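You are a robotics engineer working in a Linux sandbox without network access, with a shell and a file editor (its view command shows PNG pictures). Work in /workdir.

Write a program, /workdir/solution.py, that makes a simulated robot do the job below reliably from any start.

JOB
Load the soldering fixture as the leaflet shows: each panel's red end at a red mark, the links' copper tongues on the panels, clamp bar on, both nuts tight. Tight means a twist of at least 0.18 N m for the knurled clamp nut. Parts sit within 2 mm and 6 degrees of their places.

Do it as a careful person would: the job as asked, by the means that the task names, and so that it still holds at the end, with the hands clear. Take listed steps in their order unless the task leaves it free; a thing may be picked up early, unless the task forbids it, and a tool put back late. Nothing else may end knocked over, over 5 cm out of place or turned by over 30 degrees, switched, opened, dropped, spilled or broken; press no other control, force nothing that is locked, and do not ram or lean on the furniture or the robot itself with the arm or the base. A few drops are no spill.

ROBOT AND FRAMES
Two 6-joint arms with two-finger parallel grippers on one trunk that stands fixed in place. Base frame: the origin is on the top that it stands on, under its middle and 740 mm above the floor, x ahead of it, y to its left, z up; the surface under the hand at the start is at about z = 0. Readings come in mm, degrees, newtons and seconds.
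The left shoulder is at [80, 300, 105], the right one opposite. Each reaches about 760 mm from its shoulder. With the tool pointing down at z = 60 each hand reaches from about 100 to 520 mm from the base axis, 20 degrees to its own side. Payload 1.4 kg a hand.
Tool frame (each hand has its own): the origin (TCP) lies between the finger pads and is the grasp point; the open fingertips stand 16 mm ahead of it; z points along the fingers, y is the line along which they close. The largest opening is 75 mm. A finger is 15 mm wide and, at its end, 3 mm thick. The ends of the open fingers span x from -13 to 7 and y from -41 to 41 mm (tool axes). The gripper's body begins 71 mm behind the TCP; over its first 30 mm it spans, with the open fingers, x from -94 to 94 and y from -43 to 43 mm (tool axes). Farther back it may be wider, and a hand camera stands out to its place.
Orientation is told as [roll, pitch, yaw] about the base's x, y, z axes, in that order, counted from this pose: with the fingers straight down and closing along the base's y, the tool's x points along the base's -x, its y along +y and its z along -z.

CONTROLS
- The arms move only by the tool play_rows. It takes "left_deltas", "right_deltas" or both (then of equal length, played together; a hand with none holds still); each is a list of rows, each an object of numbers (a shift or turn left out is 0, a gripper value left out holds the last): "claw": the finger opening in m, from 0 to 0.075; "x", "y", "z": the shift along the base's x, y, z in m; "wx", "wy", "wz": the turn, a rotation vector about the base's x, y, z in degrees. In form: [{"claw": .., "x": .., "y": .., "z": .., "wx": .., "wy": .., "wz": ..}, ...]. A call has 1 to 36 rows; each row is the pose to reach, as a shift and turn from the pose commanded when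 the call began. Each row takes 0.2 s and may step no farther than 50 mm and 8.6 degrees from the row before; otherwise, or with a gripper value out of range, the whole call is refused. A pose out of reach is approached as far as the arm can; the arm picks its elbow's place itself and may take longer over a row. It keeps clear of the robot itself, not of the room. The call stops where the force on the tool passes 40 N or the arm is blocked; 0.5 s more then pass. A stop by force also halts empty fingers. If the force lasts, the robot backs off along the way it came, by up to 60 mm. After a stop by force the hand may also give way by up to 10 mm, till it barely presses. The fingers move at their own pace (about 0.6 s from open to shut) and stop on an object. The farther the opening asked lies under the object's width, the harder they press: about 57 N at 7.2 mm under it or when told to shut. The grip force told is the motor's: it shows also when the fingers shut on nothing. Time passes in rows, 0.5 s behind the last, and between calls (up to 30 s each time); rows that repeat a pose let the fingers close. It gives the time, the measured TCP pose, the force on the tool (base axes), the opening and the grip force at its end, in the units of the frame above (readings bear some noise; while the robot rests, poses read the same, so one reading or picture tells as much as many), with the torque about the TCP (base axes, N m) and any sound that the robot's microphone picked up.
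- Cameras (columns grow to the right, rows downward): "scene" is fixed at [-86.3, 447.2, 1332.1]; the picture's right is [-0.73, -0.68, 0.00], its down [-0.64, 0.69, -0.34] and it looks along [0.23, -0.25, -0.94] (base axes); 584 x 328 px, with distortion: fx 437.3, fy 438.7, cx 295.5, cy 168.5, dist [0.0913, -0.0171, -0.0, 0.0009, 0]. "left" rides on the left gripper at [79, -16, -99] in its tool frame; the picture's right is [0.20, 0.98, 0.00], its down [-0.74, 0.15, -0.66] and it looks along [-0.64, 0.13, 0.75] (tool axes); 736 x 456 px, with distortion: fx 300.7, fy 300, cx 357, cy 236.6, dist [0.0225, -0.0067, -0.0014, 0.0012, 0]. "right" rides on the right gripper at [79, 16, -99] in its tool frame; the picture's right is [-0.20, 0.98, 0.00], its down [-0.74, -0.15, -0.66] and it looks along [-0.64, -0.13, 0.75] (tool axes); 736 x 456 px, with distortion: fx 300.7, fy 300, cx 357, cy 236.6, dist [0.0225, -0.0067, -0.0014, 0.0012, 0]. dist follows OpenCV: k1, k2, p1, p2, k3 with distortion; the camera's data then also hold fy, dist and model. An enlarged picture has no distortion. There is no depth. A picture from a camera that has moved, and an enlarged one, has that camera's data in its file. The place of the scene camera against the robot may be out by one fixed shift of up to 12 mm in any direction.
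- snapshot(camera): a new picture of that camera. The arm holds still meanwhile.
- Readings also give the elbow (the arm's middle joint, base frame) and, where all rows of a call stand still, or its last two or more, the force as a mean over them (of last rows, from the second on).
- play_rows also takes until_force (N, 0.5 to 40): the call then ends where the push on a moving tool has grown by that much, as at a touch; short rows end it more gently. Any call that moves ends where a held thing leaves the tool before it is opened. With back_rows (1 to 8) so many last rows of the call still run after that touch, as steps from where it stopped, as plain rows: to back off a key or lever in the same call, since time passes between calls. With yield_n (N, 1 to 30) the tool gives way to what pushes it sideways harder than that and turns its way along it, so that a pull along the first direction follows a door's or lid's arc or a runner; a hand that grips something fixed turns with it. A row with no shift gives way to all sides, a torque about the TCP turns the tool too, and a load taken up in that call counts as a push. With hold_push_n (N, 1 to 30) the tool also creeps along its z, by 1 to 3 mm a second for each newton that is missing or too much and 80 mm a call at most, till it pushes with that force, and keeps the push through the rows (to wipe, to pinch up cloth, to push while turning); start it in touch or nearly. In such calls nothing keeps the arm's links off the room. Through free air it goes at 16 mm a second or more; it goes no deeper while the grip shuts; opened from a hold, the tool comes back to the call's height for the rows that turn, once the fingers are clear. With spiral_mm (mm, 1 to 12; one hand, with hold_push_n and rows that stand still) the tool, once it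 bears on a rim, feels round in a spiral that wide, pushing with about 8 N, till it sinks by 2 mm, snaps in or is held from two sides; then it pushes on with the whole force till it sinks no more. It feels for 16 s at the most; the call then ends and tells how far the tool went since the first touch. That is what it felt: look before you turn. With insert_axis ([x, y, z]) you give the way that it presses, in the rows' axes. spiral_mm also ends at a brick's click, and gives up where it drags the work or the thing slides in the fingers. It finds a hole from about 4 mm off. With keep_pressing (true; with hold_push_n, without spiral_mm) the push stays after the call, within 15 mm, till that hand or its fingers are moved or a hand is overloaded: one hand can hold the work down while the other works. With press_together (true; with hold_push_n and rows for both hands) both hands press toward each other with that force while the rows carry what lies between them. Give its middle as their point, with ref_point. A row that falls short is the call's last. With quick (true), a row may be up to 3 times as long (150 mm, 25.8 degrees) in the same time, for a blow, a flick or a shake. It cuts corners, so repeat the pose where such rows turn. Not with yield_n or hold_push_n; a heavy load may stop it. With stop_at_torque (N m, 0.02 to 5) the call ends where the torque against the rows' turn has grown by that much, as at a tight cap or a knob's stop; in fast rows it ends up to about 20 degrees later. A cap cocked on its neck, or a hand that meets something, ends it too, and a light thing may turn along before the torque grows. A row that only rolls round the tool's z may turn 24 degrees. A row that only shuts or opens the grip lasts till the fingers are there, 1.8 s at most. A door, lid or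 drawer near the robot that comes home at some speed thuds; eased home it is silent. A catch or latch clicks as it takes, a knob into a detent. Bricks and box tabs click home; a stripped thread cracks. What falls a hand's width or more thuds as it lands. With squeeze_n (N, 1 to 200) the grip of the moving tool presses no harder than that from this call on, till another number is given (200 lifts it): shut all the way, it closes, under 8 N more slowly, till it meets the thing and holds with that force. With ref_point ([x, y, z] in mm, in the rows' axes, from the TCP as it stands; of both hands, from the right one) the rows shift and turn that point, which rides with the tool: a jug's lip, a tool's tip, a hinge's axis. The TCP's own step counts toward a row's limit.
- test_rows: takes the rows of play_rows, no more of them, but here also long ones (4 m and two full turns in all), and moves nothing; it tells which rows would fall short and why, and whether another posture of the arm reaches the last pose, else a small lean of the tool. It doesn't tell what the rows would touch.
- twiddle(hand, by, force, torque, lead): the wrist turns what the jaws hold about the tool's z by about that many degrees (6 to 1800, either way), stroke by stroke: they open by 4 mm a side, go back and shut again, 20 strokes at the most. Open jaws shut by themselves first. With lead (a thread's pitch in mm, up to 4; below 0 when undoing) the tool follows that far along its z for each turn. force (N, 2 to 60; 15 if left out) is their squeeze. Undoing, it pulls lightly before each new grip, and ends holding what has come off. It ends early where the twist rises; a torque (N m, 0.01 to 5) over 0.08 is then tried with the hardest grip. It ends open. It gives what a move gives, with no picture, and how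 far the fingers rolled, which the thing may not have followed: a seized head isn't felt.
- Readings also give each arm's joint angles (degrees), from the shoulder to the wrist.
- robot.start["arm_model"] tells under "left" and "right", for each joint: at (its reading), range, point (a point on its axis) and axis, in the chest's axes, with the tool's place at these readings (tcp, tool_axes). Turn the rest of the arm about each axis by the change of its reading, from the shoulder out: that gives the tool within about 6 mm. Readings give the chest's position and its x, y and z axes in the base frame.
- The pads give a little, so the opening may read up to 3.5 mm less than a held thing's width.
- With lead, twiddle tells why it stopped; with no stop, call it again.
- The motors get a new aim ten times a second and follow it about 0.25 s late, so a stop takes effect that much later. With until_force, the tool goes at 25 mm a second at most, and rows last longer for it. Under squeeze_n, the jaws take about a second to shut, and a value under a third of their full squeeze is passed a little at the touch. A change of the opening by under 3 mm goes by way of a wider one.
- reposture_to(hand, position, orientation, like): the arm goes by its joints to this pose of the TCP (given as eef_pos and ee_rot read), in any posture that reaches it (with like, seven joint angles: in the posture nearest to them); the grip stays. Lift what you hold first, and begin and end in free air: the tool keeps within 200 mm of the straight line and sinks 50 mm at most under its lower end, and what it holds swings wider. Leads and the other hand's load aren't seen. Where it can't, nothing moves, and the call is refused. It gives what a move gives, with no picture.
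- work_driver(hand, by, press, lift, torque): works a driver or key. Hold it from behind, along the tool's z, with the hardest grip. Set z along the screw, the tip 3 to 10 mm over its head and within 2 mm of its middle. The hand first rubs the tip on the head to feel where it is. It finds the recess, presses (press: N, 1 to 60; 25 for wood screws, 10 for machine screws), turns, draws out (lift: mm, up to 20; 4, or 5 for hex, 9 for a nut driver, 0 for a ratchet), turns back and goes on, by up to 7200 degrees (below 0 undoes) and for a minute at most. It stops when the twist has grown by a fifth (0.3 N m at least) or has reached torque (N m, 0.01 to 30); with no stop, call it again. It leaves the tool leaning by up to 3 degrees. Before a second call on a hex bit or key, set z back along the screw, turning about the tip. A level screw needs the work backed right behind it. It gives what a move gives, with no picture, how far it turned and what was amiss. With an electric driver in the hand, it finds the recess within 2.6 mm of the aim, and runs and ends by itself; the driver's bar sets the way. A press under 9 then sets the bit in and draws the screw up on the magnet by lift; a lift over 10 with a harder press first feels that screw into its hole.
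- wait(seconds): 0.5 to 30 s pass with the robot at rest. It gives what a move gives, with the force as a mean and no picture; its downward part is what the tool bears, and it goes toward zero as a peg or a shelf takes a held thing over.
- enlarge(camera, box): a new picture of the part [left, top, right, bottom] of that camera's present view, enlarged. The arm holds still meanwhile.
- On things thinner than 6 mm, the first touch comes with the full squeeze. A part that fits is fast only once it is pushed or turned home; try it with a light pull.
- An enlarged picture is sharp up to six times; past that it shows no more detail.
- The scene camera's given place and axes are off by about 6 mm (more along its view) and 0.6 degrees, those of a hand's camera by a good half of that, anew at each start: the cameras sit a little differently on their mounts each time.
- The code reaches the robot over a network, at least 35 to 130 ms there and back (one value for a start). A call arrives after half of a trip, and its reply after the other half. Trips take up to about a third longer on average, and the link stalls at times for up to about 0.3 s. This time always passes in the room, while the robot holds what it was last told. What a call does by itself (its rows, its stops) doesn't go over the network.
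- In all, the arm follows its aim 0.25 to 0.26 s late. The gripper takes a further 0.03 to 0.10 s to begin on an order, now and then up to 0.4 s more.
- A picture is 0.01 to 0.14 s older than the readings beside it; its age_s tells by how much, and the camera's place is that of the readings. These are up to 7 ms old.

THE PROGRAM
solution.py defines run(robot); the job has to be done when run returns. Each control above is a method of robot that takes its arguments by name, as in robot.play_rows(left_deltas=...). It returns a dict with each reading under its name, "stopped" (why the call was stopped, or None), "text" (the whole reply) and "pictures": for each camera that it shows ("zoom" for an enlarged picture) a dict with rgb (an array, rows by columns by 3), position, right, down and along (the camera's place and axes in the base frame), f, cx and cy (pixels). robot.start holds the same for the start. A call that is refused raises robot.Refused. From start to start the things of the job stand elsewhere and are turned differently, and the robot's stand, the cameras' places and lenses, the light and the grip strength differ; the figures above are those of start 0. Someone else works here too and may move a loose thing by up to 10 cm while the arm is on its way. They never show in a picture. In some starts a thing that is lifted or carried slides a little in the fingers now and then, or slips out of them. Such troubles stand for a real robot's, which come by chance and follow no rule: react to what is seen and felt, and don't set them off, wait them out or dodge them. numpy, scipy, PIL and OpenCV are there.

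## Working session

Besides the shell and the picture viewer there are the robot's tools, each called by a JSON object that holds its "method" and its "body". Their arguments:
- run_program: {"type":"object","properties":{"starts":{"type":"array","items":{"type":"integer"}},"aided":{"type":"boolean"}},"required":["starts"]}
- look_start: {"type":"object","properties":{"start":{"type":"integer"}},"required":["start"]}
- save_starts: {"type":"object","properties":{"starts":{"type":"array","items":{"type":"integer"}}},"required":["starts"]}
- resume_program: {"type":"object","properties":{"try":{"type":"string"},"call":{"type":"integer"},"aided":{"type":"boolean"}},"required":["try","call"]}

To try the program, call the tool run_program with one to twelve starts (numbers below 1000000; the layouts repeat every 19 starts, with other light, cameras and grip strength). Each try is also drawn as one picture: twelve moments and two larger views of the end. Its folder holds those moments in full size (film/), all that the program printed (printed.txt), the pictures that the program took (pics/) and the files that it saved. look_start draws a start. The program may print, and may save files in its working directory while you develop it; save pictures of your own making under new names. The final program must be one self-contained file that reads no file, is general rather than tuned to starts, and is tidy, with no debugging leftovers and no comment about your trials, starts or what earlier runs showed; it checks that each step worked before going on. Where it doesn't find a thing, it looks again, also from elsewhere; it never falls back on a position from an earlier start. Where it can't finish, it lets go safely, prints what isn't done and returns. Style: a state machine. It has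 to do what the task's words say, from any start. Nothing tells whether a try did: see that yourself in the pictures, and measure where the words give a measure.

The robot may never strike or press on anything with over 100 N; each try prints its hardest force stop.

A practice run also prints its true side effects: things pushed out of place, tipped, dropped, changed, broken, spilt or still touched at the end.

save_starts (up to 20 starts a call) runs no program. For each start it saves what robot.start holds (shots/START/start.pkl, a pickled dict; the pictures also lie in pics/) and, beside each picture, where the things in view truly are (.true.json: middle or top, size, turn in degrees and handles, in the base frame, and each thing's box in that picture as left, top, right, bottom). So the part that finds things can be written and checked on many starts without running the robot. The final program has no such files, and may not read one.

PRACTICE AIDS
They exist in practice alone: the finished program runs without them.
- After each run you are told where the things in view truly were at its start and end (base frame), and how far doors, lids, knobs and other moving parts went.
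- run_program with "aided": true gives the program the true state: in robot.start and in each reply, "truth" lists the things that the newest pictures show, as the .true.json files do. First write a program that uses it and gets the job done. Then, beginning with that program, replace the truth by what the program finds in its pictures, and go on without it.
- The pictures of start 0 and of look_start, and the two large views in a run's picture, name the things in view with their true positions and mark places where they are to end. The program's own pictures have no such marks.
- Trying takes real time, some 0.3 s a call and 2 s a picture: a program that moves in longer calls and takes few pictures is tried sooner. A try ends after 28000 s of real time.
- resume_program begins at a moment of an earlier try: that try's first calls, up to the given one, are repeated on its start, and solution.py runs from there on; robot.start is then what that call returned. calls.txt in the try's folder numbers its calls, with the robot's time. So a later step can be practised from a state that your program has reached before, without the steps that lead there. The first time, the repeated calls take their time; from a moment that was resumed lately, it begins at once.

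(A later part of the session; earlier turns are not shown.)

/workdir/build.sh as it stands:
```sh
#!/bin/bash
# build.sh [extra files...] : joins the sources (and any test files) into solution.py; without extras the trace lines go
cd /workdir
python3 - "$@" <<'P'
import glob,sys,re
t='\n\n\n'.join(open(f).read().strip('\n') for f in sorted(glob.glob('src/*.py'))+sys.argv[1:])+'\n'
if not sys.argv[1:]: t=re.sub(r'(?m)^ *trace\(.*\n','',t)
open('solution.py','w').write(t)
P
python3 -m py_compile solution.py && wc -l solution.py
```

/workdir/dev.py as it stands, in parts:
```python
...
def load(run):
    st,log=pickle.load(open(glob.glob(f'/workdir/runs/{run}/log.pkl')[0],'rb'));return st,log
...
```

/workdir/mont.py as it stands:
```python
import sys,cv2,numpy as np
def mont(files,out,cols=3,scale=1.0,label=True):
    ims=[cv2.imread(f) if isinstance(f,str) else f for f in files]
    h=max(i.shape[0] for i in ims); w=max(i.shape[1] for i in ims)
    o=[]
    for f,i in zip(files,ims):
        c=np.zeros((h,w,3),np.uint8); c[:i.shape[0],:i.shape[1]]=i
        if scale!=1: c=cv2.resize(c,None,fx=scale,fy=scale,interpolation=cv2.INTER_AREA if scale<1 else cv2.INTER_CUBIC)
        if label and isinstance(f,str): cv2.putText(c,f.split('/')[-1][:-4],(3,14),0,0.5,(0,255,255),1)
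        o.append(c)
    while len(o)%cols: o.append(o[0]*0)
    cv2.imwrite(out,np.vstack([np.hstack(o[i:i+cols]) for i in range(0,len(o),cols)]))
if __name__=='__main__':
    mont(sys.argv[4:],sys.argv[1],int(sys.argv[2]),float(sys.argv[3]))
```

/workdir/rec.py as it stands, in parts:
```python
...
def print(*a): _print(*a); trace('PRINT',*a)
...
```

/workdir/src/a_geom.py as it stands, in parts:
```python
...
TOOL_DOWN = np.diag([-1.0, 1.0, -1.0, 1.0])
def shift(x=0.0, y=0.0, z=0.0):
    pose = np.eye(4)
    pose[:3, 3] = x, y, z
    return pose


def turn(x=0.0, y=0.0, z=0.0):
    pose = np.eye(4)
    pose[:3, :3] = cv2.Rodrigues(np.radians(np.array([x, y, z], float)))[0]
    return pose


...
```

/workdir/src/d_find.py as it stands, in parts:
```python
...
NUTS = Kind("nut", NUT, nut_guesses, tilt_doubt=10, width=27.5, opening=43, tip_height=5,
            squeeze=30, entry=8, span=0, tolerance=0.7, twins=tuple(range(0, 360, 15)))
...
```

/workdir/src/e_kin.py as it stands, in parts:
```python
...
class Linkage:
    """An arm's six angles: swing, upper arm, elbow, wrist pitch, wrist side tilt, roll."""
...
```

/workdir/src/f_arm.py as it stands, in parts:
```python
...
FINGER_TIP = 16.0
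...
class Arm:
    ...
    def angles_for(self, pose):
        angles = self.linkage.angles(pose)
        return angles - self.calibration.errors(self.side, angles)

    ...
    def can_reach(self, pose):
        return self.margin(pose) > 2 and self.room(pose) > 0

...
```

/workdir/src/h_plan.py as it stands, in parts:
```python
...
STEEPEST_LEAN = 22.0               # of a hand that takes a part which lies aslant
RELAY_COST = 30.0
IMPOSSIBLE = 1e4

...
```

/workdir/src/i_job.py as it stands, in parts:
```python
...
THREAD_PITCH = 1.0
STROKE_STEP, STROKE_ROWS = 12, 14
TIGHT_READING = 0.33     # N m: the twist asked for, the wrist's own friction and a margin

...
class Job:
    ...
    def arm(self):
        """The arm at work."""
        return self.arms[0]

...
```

```bash
cd /workdir && cat src/b_shape.py; cat rec.py; cat cfg.py; cat show.py; cat dev.py
```

```text
# ----------------------------------------------------------------------------------------------
# Shapes: things made of coloured convex solids, and their outlines in a picture.
# ----------------------------------------------------------------------------------------------

NOTHING, PLATE, DARK, SHADED, RED, BLUE, CELL, WOOD, COPPER, HOLE, STEEL, FINGER, PALM, MAT = range(14)


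def contrast_table():
    """For two materials: the mix of R, G, B and green's share that is larger on the first."""
    table = np.zeros((MAT + 1, MAT + 1, 4), np.float32)
    brighter, redder, warmer = (0.4, 0.4, 0.4, 0), (1, -1, 0, 0), (1.2, 0, -1.2, 0)
    pairs = [
        (RED, (NOTHING, PLATE, DARK, SHADED, CELL, BLUE, STEEL, MAT, WOOD, COPPER, HOLE), redder),
        (BLUE, (NOTHING, PLATE, DARK, SHADED, MAT, STEEL, WOOD), (-0.3, -0.7, 1, 0)),
        (BLUE, (CELL,), (-1.6, 1.6, 0, 0)),
        (BLUE, (HOLE,), (0, 0, 1, 0)),
        (WOOD, (NOTHING, PLATE, DARK, SHADED, CELL, MAT, STEEL), warmer),
        (WOOD, (HOLE,), brighter),
        (COPPER, (NOTHING, PLATE, DARK, SHADED, CELL, MAT), warmer),
        (COPPER, (WOOD,), redder),
        (CELL, (DARK, SHADED), (-1.2, 0, 1.2, 0)),
        (PLATE, (DARK,), brighter),
        (PLATE, (MAT,), (0, 0, 0, -900)),
        (MAT, (DARK,), brighter),
        (NOTHING, (DARK, FINGER), brighter),
    ]
    for first, others, mix in pairs:
        for second in others:
            table[first, second] = mix
            table[second, first] = np.negative(mix)
    return table


CONTRAST = contrast_table()


def box(x0, x1, y0, y1, z0, z1):
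    return np.array(list(itertools.product((x0, x1), (y0, y1), (z0, z1))), float)


def cylinder(x, y, radius, z0, z1, sides=20):
    angles = np.arange(sides) * 2 * np.pi / sides
    radius *= 1 + (np.pi / sides) ** 2 / 3
    return np.array([(x + radius * np.cos(a), y + radius * np.sin(a), z)
                     for z in (z0, z1) for a in angles])


class Shape:
    """A list of (corners, material) solids, prepared for ray casting and outline finding."""

    def __init__(self, solids):
        self.solids = solids
        self.materials = np.array([material for _, material in solids])
        self.corners = np.vstack([corners for corners, _ in solids])
        planes, first_planes, edges, offset = [], [], [], 0
        for number, (corners, _) in enumerate(solids):
            hull = ConvexHull(corners)
            _, keep, face = np.unique(hull.equations.round(4) + 0.0, axis=0,
                                      return_index=True, return_inverse=True)
            face = face.ravel() + len(planes)
            for one, neighbours in enumerate(hull.neighbors):
                for other in neighbours:
                    if face[one] < face[other]:
                        ends = np.intersect1d(hull.simplices[one], hull.simplices[other]) + offset
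                        edges.append((*ends, face[one], face[other], number))
            first_planes.append(len(planes))
            planes.extend(hull.equations[keep])
            offset += len(corners)
        self.planes, self.first_planes, self.edges = map(np.array, (planes, first_planes, edges))

    def cast(self, pose, rays):
        """Depth and material that the camera's rays meet, with the shape at this pose before it."""
        eye = place_of(inverse(pose))
        slope = (self.planes[:, :3] @ pose[:3, :3].T).astype(np.float32) @ rays.T.astype(np.float32)
        slope[slope == 0] = 1e-9
        depth = -(self.planes[:, :3] @ eye + self.planes[:, 3]).astype(np.float32)[:, None] / slope
        enter = np.maximum.reduceat(np.where(slope < 0, depth, -np.inf), self.first_planes)
        leave = np.minimum.reduceat(np.where(slope > 0, depth, np.inf), self.first_planes)
        enter[(enter >= leave) | (enter <= 0)] = np.inf
        nearest = enter.min(axis=0)
        return nearest, np.where(np.isfinite(nearest), self.materials[enter.argmin(axis=0)], NOTHING)

    def distance(self, points):
        """Roughly how far the nearest of these points (own frame) is outside the shape."""
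        heights = self.planes[:, :3] @ points.T + self.planes[:, 3:]
        return float(np.maximum.reduceat(heights, self.first_planes).min())

    def rim_samples(self, pose, spacing):
        """Points on the solids' silhouettes, as (corner, corner, share of the way, material)."""
        facing = self.planes[:, :3] @ place_of(inverse(pose)) + self.planes[:, 3] > 0
        corners = apply(pose, self.corners)
        edges = self.edges[facing[self.edges[:, 2]] != facing[self.edges[:, 3]]]
        start, end = corners[edges[:, 0]], corners[edges[:, 1]]
        angle = np.linalg.norm(unit(start) - unit(end), axis=1)
        counts = np.minimum(np.floor(angle / spacing + 0.85), 160).astype(int)
        shares = np.concatenate([(np.arange(n) + 0.5) / max(n, 1) for n in counts])
        edges = np.repeat(edges, counts, axis=0)
        return edges[:, 0], edges[:, 1], shares, self.materials[edges[:, 4]]


class View:
    """A picture without distortion, and the camera's pose as the robot reads it."""

    def __init__(self, picture):
        self.f, self.centre = picture["f"], np.array([picture["cx"], picture["cy"]])
        rgb = np.ascontiguousarray(picture["rgb"])
        if picture.get("dist") is not None:
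            lens = np.array([[self.f, 0, self.centre[0]], [0, self.f, self.centre[1]], [0, 0, 1]])
            true_lens = lens.copy()
            true_lens[1, 1] = picture["fy"]
            rgb = cv2.undistort(rgb, true_lens, np.array(picture["dist"], float), None, lens)
        self.rgb = cv2.GaussianBlur(rgb.astype(np.float32), (0, 0), 0.8)
        self.layers = np.dstack([self.rgb, (self.rgb[..., 1] + 10) / (self.rgb.sum(axis=2) + 30)])
        self.size = np.array(rgb.shape[1::-1])
        axes = np.column_stack([picture["right"], picture["down"], picture["along"]])
        self.read_pose = shift(*picture["position"]) @ turn(*rotation_vector(axes))
        self.pose, self.fingers = self.read_pose, []

    def project(self, points):
        return points[..., :2] / np.maximum(points[..., 2:], 1.0) * self.f + self.centre

    def rays(self, pixels):
        flat = (np.asarray(pixels, float) - self.centre) / self.f
        return np.concatenate([flat, np.ones(flat.shape[:-1] + (1,))], axis=-1)

    def inside(self, pixels, margin=0):
        return np.all((pixels >= margin) & (pixels <= self.size - 1 - margin), axis=-1)

    def area(self, point, zoom):
        """The box to enlarge, so as to see a point of the camera's frame that many times larger."""
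        half = self.size / zoom / 2
        middle = np.clip(self.project(point), half, self.size - half)
        return [int(value) for value in (*(middle - half), *(middle + half))]

    def pixels(self, points):
        return self.project(apply(inverse(self.pose), points))

    def ground(self, pixels, height):
        """The points of the base frame at this height that show at these pixels."""
        rays, eye = self.rays(pixels) @ self.pose[:3, :3].T, place_of(self.pose)
        return eye + rays * (height - eye[2]) / np.minimum(rays[..., 2:], -1e-3)

    def paint(self):
        return paint_of(self.rgb)

    def colours(self, pixels):
        pixels = pixels.astype(np.float32)
        return cv2.remap(self.layers, pixels[..., 0], pixels[..., 1], cv2.INTER_LINEAR,
                         borderMode=cv2.BORDER_REPLICATE)


def paint_of(colours):
    """Names the material of each colour, where the colour alone tells it."""
    rgb = colours[..., :3]
    r, g, b = np.moveaxis(rgb, -1, 0)
    bluish = (b - r > 0.2 * b + 8) & (b > g + 4)
    tests = {
        RED: (r - g > 35) & (g - b < 0.25 * (r - g)),
        WOOD: (r - b > 0.14 * r + 4) & (r > g - 3) & (g - b > 0.55 * (r - b)),
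        BLUE: bluish & (g - r > 0.36 * (b - r)),
        CELL: bluish,
        MAT: (g - r > 0.12 * g + 3) & (g - b > 0.04 * g),
        DARK: (r + g + b < 330) & (np.ptp(rgb, axis=-1) < 16),
    }
    return np.select(list(tests.values()), list(tests), NOTHING).astype(np.uint8)


def cast_all(scene, rays):
    depth, material = np.full(len(rays), np.inf), np.full(len(rays), NOTHING)
    for shape, pose in scene:
        new_depth, new_material = shape.cast(pose, rays)
        material = np.where(new_depth < depth, new_material, material)
        depth = np.minimum(depth, new_depth)
    return depth, material


class Outline:
    """Those points of a shape's outline that show in a view as an edge between two colours."""

    def __init__(self, view, shape, pose, others=(), spacing=7.0):
        first, second, shares, own = shape.rim_samples(pose, spacing / view.f)
        self.along = unit(shape.corners[second] - shape.corners[first])
        self.points = shape.corners[first] + shares[:, None] * (shape.corners[second] - shape.corners[first])
        self.source = np.column_stack([first, second, shares, own])
        pixels, normals = self.project(view, pose)
        shown = view.inside(pixels, 4) & (apply(pose, self.points)[:, 2] > 20) & (own != STEEL)
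        self.keep(shown)
        pixels, normals, own = pixels[shown], normals[shown], own[shown]
        self.mix = np.zeros((0, 4), np.float32)
        if not len(pixels):
            return
        probes = np.vstack([pixels + normals * step for step in (0.4, -0.4, 2.5, -2.5)])
        depth, material = cast_all([(shape, pose), *others], view.rays(probes))
        depth, material = depth.reshape(4, -1), material.reshape(4, -1)
        mix = CONTRAST[material[0], material[1]]
        shown = ((depth[:2].max(axis=0) > apply(pose, self.points)[:, 2] - 1.0) & mix.any(axis=1)
                 & (material[0] == material[2]) & (material[1] == material[3])
                 & (material[:2] == own).any(axis=0))
        self.keep(shown)
        self.mix = mix[shown]

    def __len__(self):
        return len(self.points)

    def keep(self, chosen):
        self.points, self.along, self.source = self.points[chosen], self.along[chosen], self.source[chosen]

    def project(self, view, pose):
        pixels = view.project(apply(pose, self.points))
        tangents = unit(view.project(apply(pose, self.points + 0.1 * self.along)) - pixels)
        return pixels, tangents[:, ::-1] * (1, -1)

    def best_shifts(self, view, pose, shifts, width):
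        """Up to three distinct shifts (camera axes) that lay the outline well on edges, and how well."""
        normals = self.project(view, pose)[1] * width
        pixels = view.project(apply(pose, self.points) + shifts[:, None])
        step = np.sum((view.colours(pixels + normals) - view.colours(pixels - normals)) * self.mix, axis=2)
        merits, best = np.tanh(step / 40).mean(axis=1), []
        for i in np.argsort(-merits)[:30]:
            if all(length(shifts[i] - other) > 4 for other, _ in best):
                best.append((shifts[i], merits[i]))
        return best[:3]

    def search(self, view, pose, reach):
        """Looks across the outline for the edges: where they are, their normals, which were found."""
        pixels, normals = self.project(view, pose)
        steps = np.arange(-reach - 2, reach + 3)
        line = pixels[:, None] + normals[:, None] * steps[:, None]
        side = 1.5 * normals[:, None, ::-1] * (1, -1)
        colours = (view.colours(line - side) + view.colours(line) + view.colours(line + side)) / 3
        profile = np.einsum("nsc,nc->ns", colours, self.mix)
        slope = (profile[:, 2:] - profile[:, :-2]) / 2
        before, peak, after = slope[:, :-2], slope[:, 1:-1], slope[:, 2:]
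        nearness = 1 - 0.5 * (steps[2:-2] / reach) ** 2
        merit = np.where((peak >= before) & (peak >= after), peak, 0) * nearness
        best = np.arange(len(merit)), merit.argmax(axis=1)
        bend = np.maximum(2 * peak[best] - before[best] - after[best], 1e-6)
        offset = best[1] - reach + np.clip((after[best] - before[best]) / (2 * bend), -0.5, 0.5)
        return pixels + normals * offset[:, None], normals, merit[best] > 3.0


class Fit:
    """A shape's pose before the camera, adjusted until its outline lies on the picture's edges.

    doubt: how far the guess may be off, as a shift along and a turn about the shape's own axes.
    """

    def __init__(self, view, shape, guess, doubt, others=(), reaches=(14, 8, 4, 3), start=None,
                 spacing=7.0):
        self.pose = guess if start is None else start
        self.share, self.count, self.merit, self.spread = 0.0, 0, -math.inf, np.array(doubt, float)
        firmness = np.diag(1 / np.square(doubt, dtype=float))
        for reach in reaches:
            outline = Outline(view, shape, self.pose, others, spacing)
            if len(outline) < 6:
                return
            for _ in range(2):
                edges, normals, found = outline.search(view, self.pose, reach)
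                for softness in np.geomspace(reach / 2, max(reach / 6, 0.6), 4):
                    self._step(view, outline.points[found], edges[found], normals[found],
                               softness, guess, firmness)
        edges, normals, found = outline.search(view, self.pose, 3)
        misses = np.sum((edges - outline.project(view, self.pose)[0]) * normals, axis=1)
        self.matched = found & (np.abs(misses) < 1.5)
        self.outline, self.count, self.share = outline, int(self.matched.sum()), self.matched.mean()
        surprise = np.sum((difference(inverse(guess) @ self.pose, np.eye(4)) / doubt) ** 2)
        self.merit = self.count - 2.0 * (len(outline) - self.count) - surprise

    def _step(self, view, points, edges, normals, softness, guess, firmness):
        seen = apply(self.pose, points)
        misses = np.sum((edges - view.project(seen)) * normals, axis=1)
        pull = np.column_stack([normals, -np.sum(normals * seen[:, :2], axis=1) / seen[:, 2]])
        pull = pull * view.f / seen[:, 2:] @ self.pose[:3, :3]
        jacobian = np.hstack([pull, np.radians(np.cross(points, pull))])
        weights = 0.5 / (1 + (misses / softness) ** 2) ** 2
        to_guess = difference(inverse(self.pose) @ guess, np.eye(4))
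        covariance = np.linalg.inv(jacobian.T * weights @ jacobian + firmness)
        step = covariance @ (jacobian.T * weights @ misses + firmness @ to_guess)
        self.pose = self.pose @ moved(np.eye(4), step)
        self.spread = np.sqrt(np.diag(covariance))
# ---- development recorder ----
import pickle as _pickle, time as _time, os as _os
class _Rec:
    def __init__(s,robot):
        s._r=robot; s.start=robot.start; s.Refused=robot.Refused; s.log=[]; s.n=0
    def __getattr__(s,name):
        def f(**k):
            s.n+=1
            o=getattr(s._r,name)(**k)
            o2=dict(o); o2['pictures']={c:{**p,'rgb':cv2.imencode('.png',p['rgb'])[1]} for c,p in o.get('pictures',{}).items()}
            s.log.append([name,{},k,o2,[]])
            if o.get('stopped'): trace('  stopped',name,o['stopped'])
            for line in o.get('text','').splitlines():
                if 'sound' in line.lower() or 'heard' in line.lower(): trace('  SOUND',line[:200])
            return o
        return f
_look=Arm.look
def _look2(self,*a,**k):
    v=_look(self,*a,**k); v.n=len(self.robot.log)-1
    self.robot.log[-1][1].update(pose=v.pose,mount=self.mount,opening=self.opening,side=self.side); return v
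Arm.look=_look2
_locate=locate
_SH={'FIXTURE':FIXTURE,'PANEL':PANEL,'LINK':LINK,'BAR':BAR,'NUT':NUT}
def _nm(sh): return next((k for k,v in _SH.items() if v is sh),sh.solids)
def locate(view,shape,guesses,doubt,others=(),*a,**k):
    f=_locate(view,shape,guesses,doubt,others,*a,**k)
    if f is not None: f.args=(_nm(shape),guesses,doubt,[(_nm(s),p) for s,p in others],a,k)
    return f
def _p(T): return '(%.1f %.1f %.1f y%.1f t%.1f)'%(*T[:3,3],yaw_of(T),tilt_of(T))
_CK={}
def trace(tag,*a):
    if tag=='STATE':
        job,state=a; b=job.bench; c=b.calibration; a=(state.name,)
        if state.name in ('CHOOSE','SEAT','TIGHTEN','INSPECT'):
            class P(_pickle.Pickler):
                def persistent_id(s,o):
                    if o is REC: return 'REC'
                    if isinstance(o,Kind): return 'K%d'%KINDS.index(o)
                    if isinstance(o,(View,Shape)): return 'V'
                    if isinstance(o,type) and globals().get(o.__name__) is o: return 'C'+o.__name__
            import io; f=io.BytesIO(); P(f).dump(job); _CK[REC.n]=(state.name,f.getvalue())
        if _CFG.get('stop') and eval(_CFG['stop'],globals(),dict(job=job,state=state,filled=sum(p.filled for p in b.places))): raise _Stop()
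    out=[]
    if a and isinstance(a[0],View):
        v,fit=a[:2]
        if hasattr(v,'n') and fit is not None: REC.log[v.n][4].append((tag,fit.pose,getattr(fit,'args',None),v.pose))
        out.append('v%d'%getattr(v,'n',-1)); a=a[1:]
    for x in a:
        if isinstance(x,Fit): out.append('%s sh%.2f n%d m%.0f'%(_p(x.world) if hasattr(x,'world') else '',x.share,x.count,x.merit))
        elif isinstance(x,Plan): out.append('%s %s->%s lean%.0f %s c%.0f'%(x.arm.side,_p(x.part.pose),_p(x.goal),tilt_of(x.grasp@TOOL_DOWN),x.direct,x.cost))
        elif isinstance(x,np.ndarray) and x.shape==(4,4):
            out.append('d'+str(difference(inverse(x)@a[0].world,np.eye(4)).round(1)) if isinstance(a[0],Fit) else _p(x))
        elif isinstance(x,np.ndarray): out.append(str(x.round(1)))
        elif isinstance(x,float): out.append('%.2f'%x)
        else: out.append(str(x))
    _TR.write('%d %s %s\n'%(REC.n,tag,' '.join(' '.join(out).split()))); _TR.flush()
_print=print
def print(*a): _print(*a); trace('PRINT',*a)
class _Stop(BaseException): pass
_run=run
def run(robot):
    global REC,_TR,_CFG
    np.set_printoptions(precision=2,suppress=True,linewidth=200)
    REC=_Rec(robot); t=_time.time(); _TR=open('trace.txt','w'); _CFG=globals().get('CFG',{})
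    try:
        if _CFG.get('resume'):
            d,n=_CFG['resume']; state,blob=_pickle.load(open(f'/workdir/runs/{d}/ck.pkl','rb'))[n]
            st=_pickle.load(open(f'/workdir/runs/{d}/start.pkl','rb')); REC.start=st; REC.n=n
            class U(_pickle.Unpickler):
                def persistent_load(s,i): return REC if i=='REC' else KINDS[int(i[1:])] if i[0]=='K' else None if i=='V' else globals()[i[1:]]
            import io; job=U(io.BytesIO(blob)).load()
            for p in job.bench.places: p.play=getattr(p,'play',np.eye(4))
            job.bench.update_assembly()
            for arm in job.arms: arm.lens=View(st['pictures'][arm.side])
            globals().get('test',lambda job,state: job.run(state))(job,State[state])
        else: _run(REC)
    except _Stop: pass
    finally:
        _pickle.dump((REC.start,REC.log),open('log.pkl','wb')); _pickle.dump(REC.start,open('start.pkl','wb')); _pickle.dump(_CK,open('ck.pkl','wb'))
        print('real s',round(_time.time()-t),'cpu',round(_time.process_time()),'calls',REC.n)
CFG={}
# show.py run cols scale [w] n... : views with their fits
from dev import *
a=sys.argv[1:];run,cols,sc=a[0],int(a[1]),float(a[2]);mode=a[3] if not a[3].isdigit() else 'p'
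st,log=load(run+'*');ims=[]
for n in map(int,[x for x in a[3:] if x.isdigit()]):
    e=log[n];v=getview(e);im=draw(v,[],sc)
    for tag,pose,args,vp in e[4]:
        if not args or mode=='r': continue
        sh=shp(args[0])
        if mode=='w': wire(v,sh,pose,sc,im)
        else:
            o=Outline(v,sh,pose,v.fingers+[(shp(s),inverse(vp)@p) for s,p in args[3] if s],5)
            if not len(o): continue
            ed,nr,f=o.search(v,pose,3);px=o.project(v,pose)[0];m=f&(abs(np.sum((ed-px)*nr,1))<1.5)
            for p,k in zip(px,m): cv2.circle(im,tuple(int(round(x)) for x in ((p+.5)*sc-.5)),1,(0,255,0) if k else (255,0,255),-1)
    cv2.putText(im,f'{n} {v.side}',(3,12),0,.45,(0,255,255));ims.append(im)
H=max(i.shape[0] for i in ims);W=max(i.shape[1] for i in ims)
out=np.zeros((H*-(-len(ims)//cols),W*cols,3),np.uint8)
for k,i in enumerate(ims): out[k//cols*H:][:i.shape[0],k%cols*W:][:,:i.shape[1]]=i
cv2.imwrite('view/m.png',out)
import glob,pickle,sys,time,json,os
import numpy as np
np.set_printoptions(precision=2,suppress=True,linewidth=200)
for _f in sorted(glob.glob('/workdir/src/*.py')):
    exec(compile(open(_f).read(),_f,'exec'),globals())
from mont import mont
def trace(*a): pass
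def draw(view,items,scale=1,im=None):
    if im is None: im=cv2.resize(np.clip(view.rgb[...,::-1],0,255).astype(np.uint8),None,fx=scale,fy=scale,interpolation=cv2.INTER_CUBIC)
    for fit in items:
        if not hasattr(fit,'outline'): continue
        px,_=fit.outline.project(view,fit.pose)
        for p,m in zip(px,fit.matched):
            cv2.circle(im,tuple(int(round(v)) for v in ((p+.5)*scale-.5)),1,(0,255,0) if m else (255,0,255),-1)
    return im
def wire(view,shape,pose,scale=1,im=None,col=(0,255,255)):
    if im is None: im=draw(view,[],scale)
    C=apply(pose,shape.corners);px=(view.project(C)+.5)*scale-.5
    facing = shape.planes[:, :3] @ place_of(inverse(pose)) + shape.planes[:, 3] > 0
    for e in shape.edges:
        if (facing[e[2]] or facing[e[3]]) and min(C[e[0],2],C[e[1],2])>10:
            cv2.line(im,tuple(int(v*16) for v in px[e[0]]),tuple(int(v*16) for v in px[e[1]]),col,1,cv2.LINE_AA,4)
    return im

def param_fit(build,par,views,poses,others=None,fixed=(),iters=(6,4,3,3),doubt=(20,20,20,8,8,8),extra=None,guess=None,pw=0.1):
    names=[k for k in par if k not in fixed];N=len(names);extra=extra or [()]*len(views)
    doubt=np.broadcast_to(np.array(doubt,float),(len(views),6));guess=guess or list(poses);par0=dict(par)
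    for reach in iters:
        SH={}
        for ex in set(extra):
            sh=Shape(build(*ex,**par));D=[]
            for k in names:
                q=dict(par);q[k]+=0.01
                D.append((np.vstack([c for c,_ in build(*ex,**q)])-sh.corners)/0.01)
            SH[ex]=sh,np.array(D)
        obs=[]
        for i,v in enumerate(views):
            sh,D=SH[extra[i]]
            o=Outline(v,sh,poses[i],others[i] if others else (),4.0);e,n,f=o.search(v,poses[i],reach)
            a,b,s=o.source[f,0].astype(int),o.source[f,1].astype(int),o.source[f,2:3]
            obs.append([o.points[f],D[:,a]*(1-s)+D[:,b]*s,e[f],n[f]])
        for soft in np.geomspace(reach/2,max(reach/6,.6),5):
            H=np.zeros((N+6*len(views),)*2);g=np.zeros(len(H));R=[]
            H[range(N),range(N)]+=pw**2;g[:N]+=pw**2*np.array([par0[k]-par[k] for k in names])
            for i,(P,dP,e,n) in enumerate(obs):
                seen=apply(poses[i],P);r=np.sum((e-views[i].project(seen))*n,1);R.append(r)
                pull=np.column_stack([n,-np.sum(n*seen[:,:2],1)/seen[:,2]])*views[i].f/seen[:,2:]@poses[i][:3,:3]
                J=np.hstack([np.einsum('knc,nc->nk',dP,pull),pull,np.radians(np.cross(P,pull))]);w=1/(1+(r/soft)**2)**2
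                idx=np.r_[:N,N+6*i:N+6*i+6]
                H[np.ix_(idx,idx)]+=J.T*w@J;g[idx]+=J.T*w@r
                H[idx[N:],idx[N:]]+=1/doubt[i]**2;g[idx[N:]]+=difference(inverse(poses[i])@guess[i],np.eye(4))/doubt[i]**2
            x=np.linalg.solve(H,g)
            for j,k in enumerate(names): par[k]+=x[j]
            for i in range(len(views)):
                poses[i]=poses[i]@moved(np.eye(4),x[N+6*i:][:6]);obs[i][0]=obs[i][0]+np.tensordot(x[:N],obs[i][1],1)
    R=np.concatenate(R)
    print('med',np.median(abs(R)),len(R),{k:round(float(v),2) for k,v in par.items()})
    return par,poses
from lib0 import rpy2R
def rpose(o,h):
    T=np.eye(4);T[:3,:3]=rpy2R(o[h+'_ee_rot']);T[:3,3]=o[h+'_eef_pos'];return T
def load(run):
    st,log=pickle.load(open(glob.glob(f'/workdir/runs/{run}/log.pkl')[0],'rb'));return st,log
def getview(e):
    p=dict(list(e[3]['pictures'].values())[0]);p['rgb']=cv2.imdecode(p['rgb'],1);v=View(p);v.side='scene'
    if e[1]: v.pose=e[1]['pose'];v.mount=e[1]['mount'];v.side=e[1]['side'];v.fingers=[(finger_shape(round(e[1]['opening'])+.01),inverse(v.mount))]
    v.truth=e[3].get('truth')
    return v
def views(run): 
    out=[]
    for i,e in enumerate(load(run)[1]):
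        if e[3]['pictures']: v=getview(e);v.n=i;out.append(v)
    return out
_SC={}
def shp(s):
    if isinstance(s,str): return globals()[s]
    if id(s) not in _SC: _SC[id(s)]=(s,Shape(s))
    return _SC[id(s)][1]
```

```bash
cd /workdir && cat >> src/h_plan.py <<'E'


def stroke_start(arm, nut):
    """The grip on a nut from which the hand can turn it clockwise the farthest."""
    def grip(yaw):
        return nut @ turn(z=yaw) @ shift(z=NUTS.tip_height + FINGER_TIP) @ TOOL_DOWN

    yaws = range(0, 360, STROKE_STEP)
    reachable = {yaw for yaw in yaws if arm.can_reach(grip(yaw))}

    def merit(yaw):
        stroke = [(yaw - STROKE_STEP * row) % 360 for row in range(STROKE_ROWS + 2)]
        rows = len(list(itertools.takewhile(reachable.__contains__, stroke)))
        return rows, -abs(arm.angles_for(grip(stroke[len(stroke) // 2]))[5])

    return grip(max(yaws, key=merit))
E
python3 - <<'E'
import re
p='src/i_job.py';s=open(p).read()
s=s.replace("STROKE_STEP, STROKE_ROWS = 12, 14\n","");open(p,'w').write(s)
p='src/h_plan.py';s=open(p).read()
s=s.replace("RELAY_COST = 30.0\n","STROKE_STEP, STROKE_ROWS = 12, 14  # of the hand as it turns a nut\nRELAY_COST = 30.0\n");open(p,'w').write(s)
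E
./build.sh cfg.py rec.py; python3 - <<'E'
from dev import *
st=pickle.load(open('shots/0/start.pkl','rb'))
L=Linkage(st['arm_model']['left'],st['chest position']);print(L.limits)
E
```

```text
1721 solution.py
[[-173.    148.  ]
 [ -88.01  117.99]
 [  12.    161.25]
 [-254.25  -78.25]
 [ -88.     88.  ]
 [-118.01  117.99]]
```

{"method": "run_program", "body": {"starts": [0,5], "aided": true}}

```text
start 0: the program ran to its end; ended at 344 s after 265 calls; force stops 0; side effects: none; picture: runs/019_start0/film.png
truly, at the start (base frame, mm): red-tipped solar panel middle [200.0, 389.0, 17.0], turned -91.0 degrees; red-tipped solar panel middle [198.0, 297.0, 17.0], turned 89.0 degrees; red-tipped solar panel middle [264.0, 388.0, 17.0], turned 89.0 degrees; red-tipped solar panel middle [262.0, 296.0, 17.0], turned -91.0 degrees; red-tipped solar panel middle [327.0, 341.0, 17.0], turned -91.0 degrees; tab link middle [104.0, -30.0, 11.0], turned -92.0 degrees; tab link middle [137.0, -188.0, 11.0], turned 110.0 degrees; tab link middle [289.0, -180.0, 15.0], turned -174.0 degrees; tab link middle [306.0, -321.0, 15.0], turned -95.0 degrees; clamp bar middle [394.0, 85.0, 6.0], turned 93.0 degrees; knurled clamp nut middle [369.0, -176.0, 12.0], turned 41.0 degrees; knurled clamp nut middle [352.0, -354.0, 12.0], turned 58.0 degrees; black parts tray middle [314.0, -268.0, 5.0], turned -95.0 degrees; panel rest middle [263.0, 342.0, 8.0], turned -91.0 degrees; leaflet middle [596.0, 60.0, 133.0], turned -90.0 degrees
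truly, at the end (base frame, mm): red-tipped solar panel middle [262.0, 118.0, 22.0], turned 180.0 degrees; red-tipped solar panel middle [262.0, 2.0, 22.0], turned -180.0 degrees; red-tipped solar panel middle [262.0, 176.0, 22.0], turned 0.0 degrees; red-tipped solar panel middle [262.0, -56.0, 22.0], turned 0.0 degrees; red-tipped solar panel middle [262.0, 60.0, 22.0], turned 0.0 degrees; tab link middle [296.0, 147.0, 23.0], turned -90.0 degrees; tab link middle [137.0, -188.0, 11.0], turned 110.0 degrees; tab link middle [296.0, 31.0, 23.0], turned -90.0 degrees; tab link middle [227.0, 89.0, 23.0], turned 90.0 degrees; clamp bar middle [394.0, 85.0, 6.0], turned 93.0 degrees; knurled clamp nut middle [369.0, -176.0, 12.0], turned 41.0 degrees; knurled clamp nut middle [352.0, -354.0, 12.0], turned 58.0 degrees; panel rest middle [263.0, 342.0, 8.0], turned -91.0 degrees; black parts tray middle [314.0, -268.0, 5.0], turned -95.0 degrees
Setback with the link between panels 4 and 5: the right hand cannot get there.
Setback with the link between panels 4 and 5: the right hand cannot get there.
Setback with the link between panels 4 and 5: the right hand cannot get there.
Setback with the link between panels 4 and 5: the right hand cannot get there.
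Setback with the link between panels 4 and 5: the right hand cannot get there.
Setback with the link between panels 4 and 5: the right hand cannot get there.
Setback with the link between panels 4 and 5: the right hand cannot get there.
Setback with the link between panels 4 and 5: the right hand cannot get there.
Setback with the link between panels 4 and 5: the right hand cannot get there.
Setback with the link between panels 4 and 5: the right hand cannot get there.
Setback with the link between panels 4 and 5: the right hand cannot get there.
Not done: link between panels 4 and 5, clamp bar, nut beside panel 1, nut beside panel 5.
real s 468 cpu 64 calls 265

start 5: the program ran to its end; ended at 366 s after 160 calls; force stops 0; side effects: none; picture: runs/019_start5/film.png
truly, at the start (base frame, mm): red-tipped solar panel middle [250.0, 310.0, 17.0], turned -102.0 degrees; red-tipped solar panel middle [232.0, 220.0, 17.0], turned 78.0 degrees; red-tipped solar panel middle [313.0, 297.0, 17.0], turned 78.0 degrees; red-tipped solar panel middle [295.0, 207.0, 17.0], turned -102.0 degrees; red-tipped solar panel middle [367.0, 239.0, 17.0], turned -102.0 degrees; tab link middle [163.0, -348.0, 16.0], turned 13.0 degrees; tab link middle [162.0, -465.0, 11.0], turned 120.0 degrees; tab link middle [246.0, -369.0, 15.0], turned -77.0 degrees; tab link middle [270.0, -472.0, 15.0], turned -77.0 degrees; clamp bar middle [366.0, -56.0, 6.0], turned -83.0 degrees; knurled clamp nut middle [320.0, -307.0, 12.0], turned 164.0 degrees; knurled clamp nut middle [498.0, -381.0, 8.0], turned 45.0 degrees; panel rest middle [304.0, 252.0, 8.0], turned -102.0 degrees; black parts tray middle [260.0, -420.0, 5.0], turned -77.0 degrees; leaflet middle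 [578.0, -43.0, 133.0], turned -94.0 degrees
truly, at the end (base frame, mm): red-tipped solar panel middle [250.0, 310.0, 17.0], turned -102.0 degrees; red-tipped solar panel middle [232.0, 220.0, 17.0], turned 78.0 degrees; red-tipped solar panel middle [313.0, 297.0, 17.0], turned 78.0 degrees; red-tipped solar panel middle [295.0, 207.0, 17.0], turned -102.0 degrees; red-tipped solar panel middle [367.0, 239.0, 17.0], turned -102.0 degrees; tab link middle [163.0, -348.0, 16.0], turned 13.0 degrees; tab link middle [162.0, -465.0, 11.0], turned 120.0 degrees; tab link middle [246.0, -369.0, 15.0], turned -77.0 degrees; tab link middle [270.0, -472.0, 15.0], turned -77.0 degrees; clamp bar middle [366.0, -56.0, 6.0], turned -83.0 degrees; knurled clamp nut middle [320.0, -307.0, 12.0], turned 164.0 degrees; knurled clamp nut middle [498.0, -381.0, 8.0], turned 45.0 degrees; black parts tray middle [260.0, -420.0, 5.0], turned -77.0 degrees; panel rest middle [304.0, 252.0, 8.0], turned -102.0 degrees
A panel was not found.
A panel was not found.
A panel was not found.
Not done: panel 1, panel 3, panel 5, panel 2, panel 4, link between panels 1 and 2, link between panels 3 and 4, link between panels 2 and 3, link between panels 4 and 5, clamp bar, nut beside panel 1, nut beside panel 5.
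real s 370 cpu 41 calls 160
```

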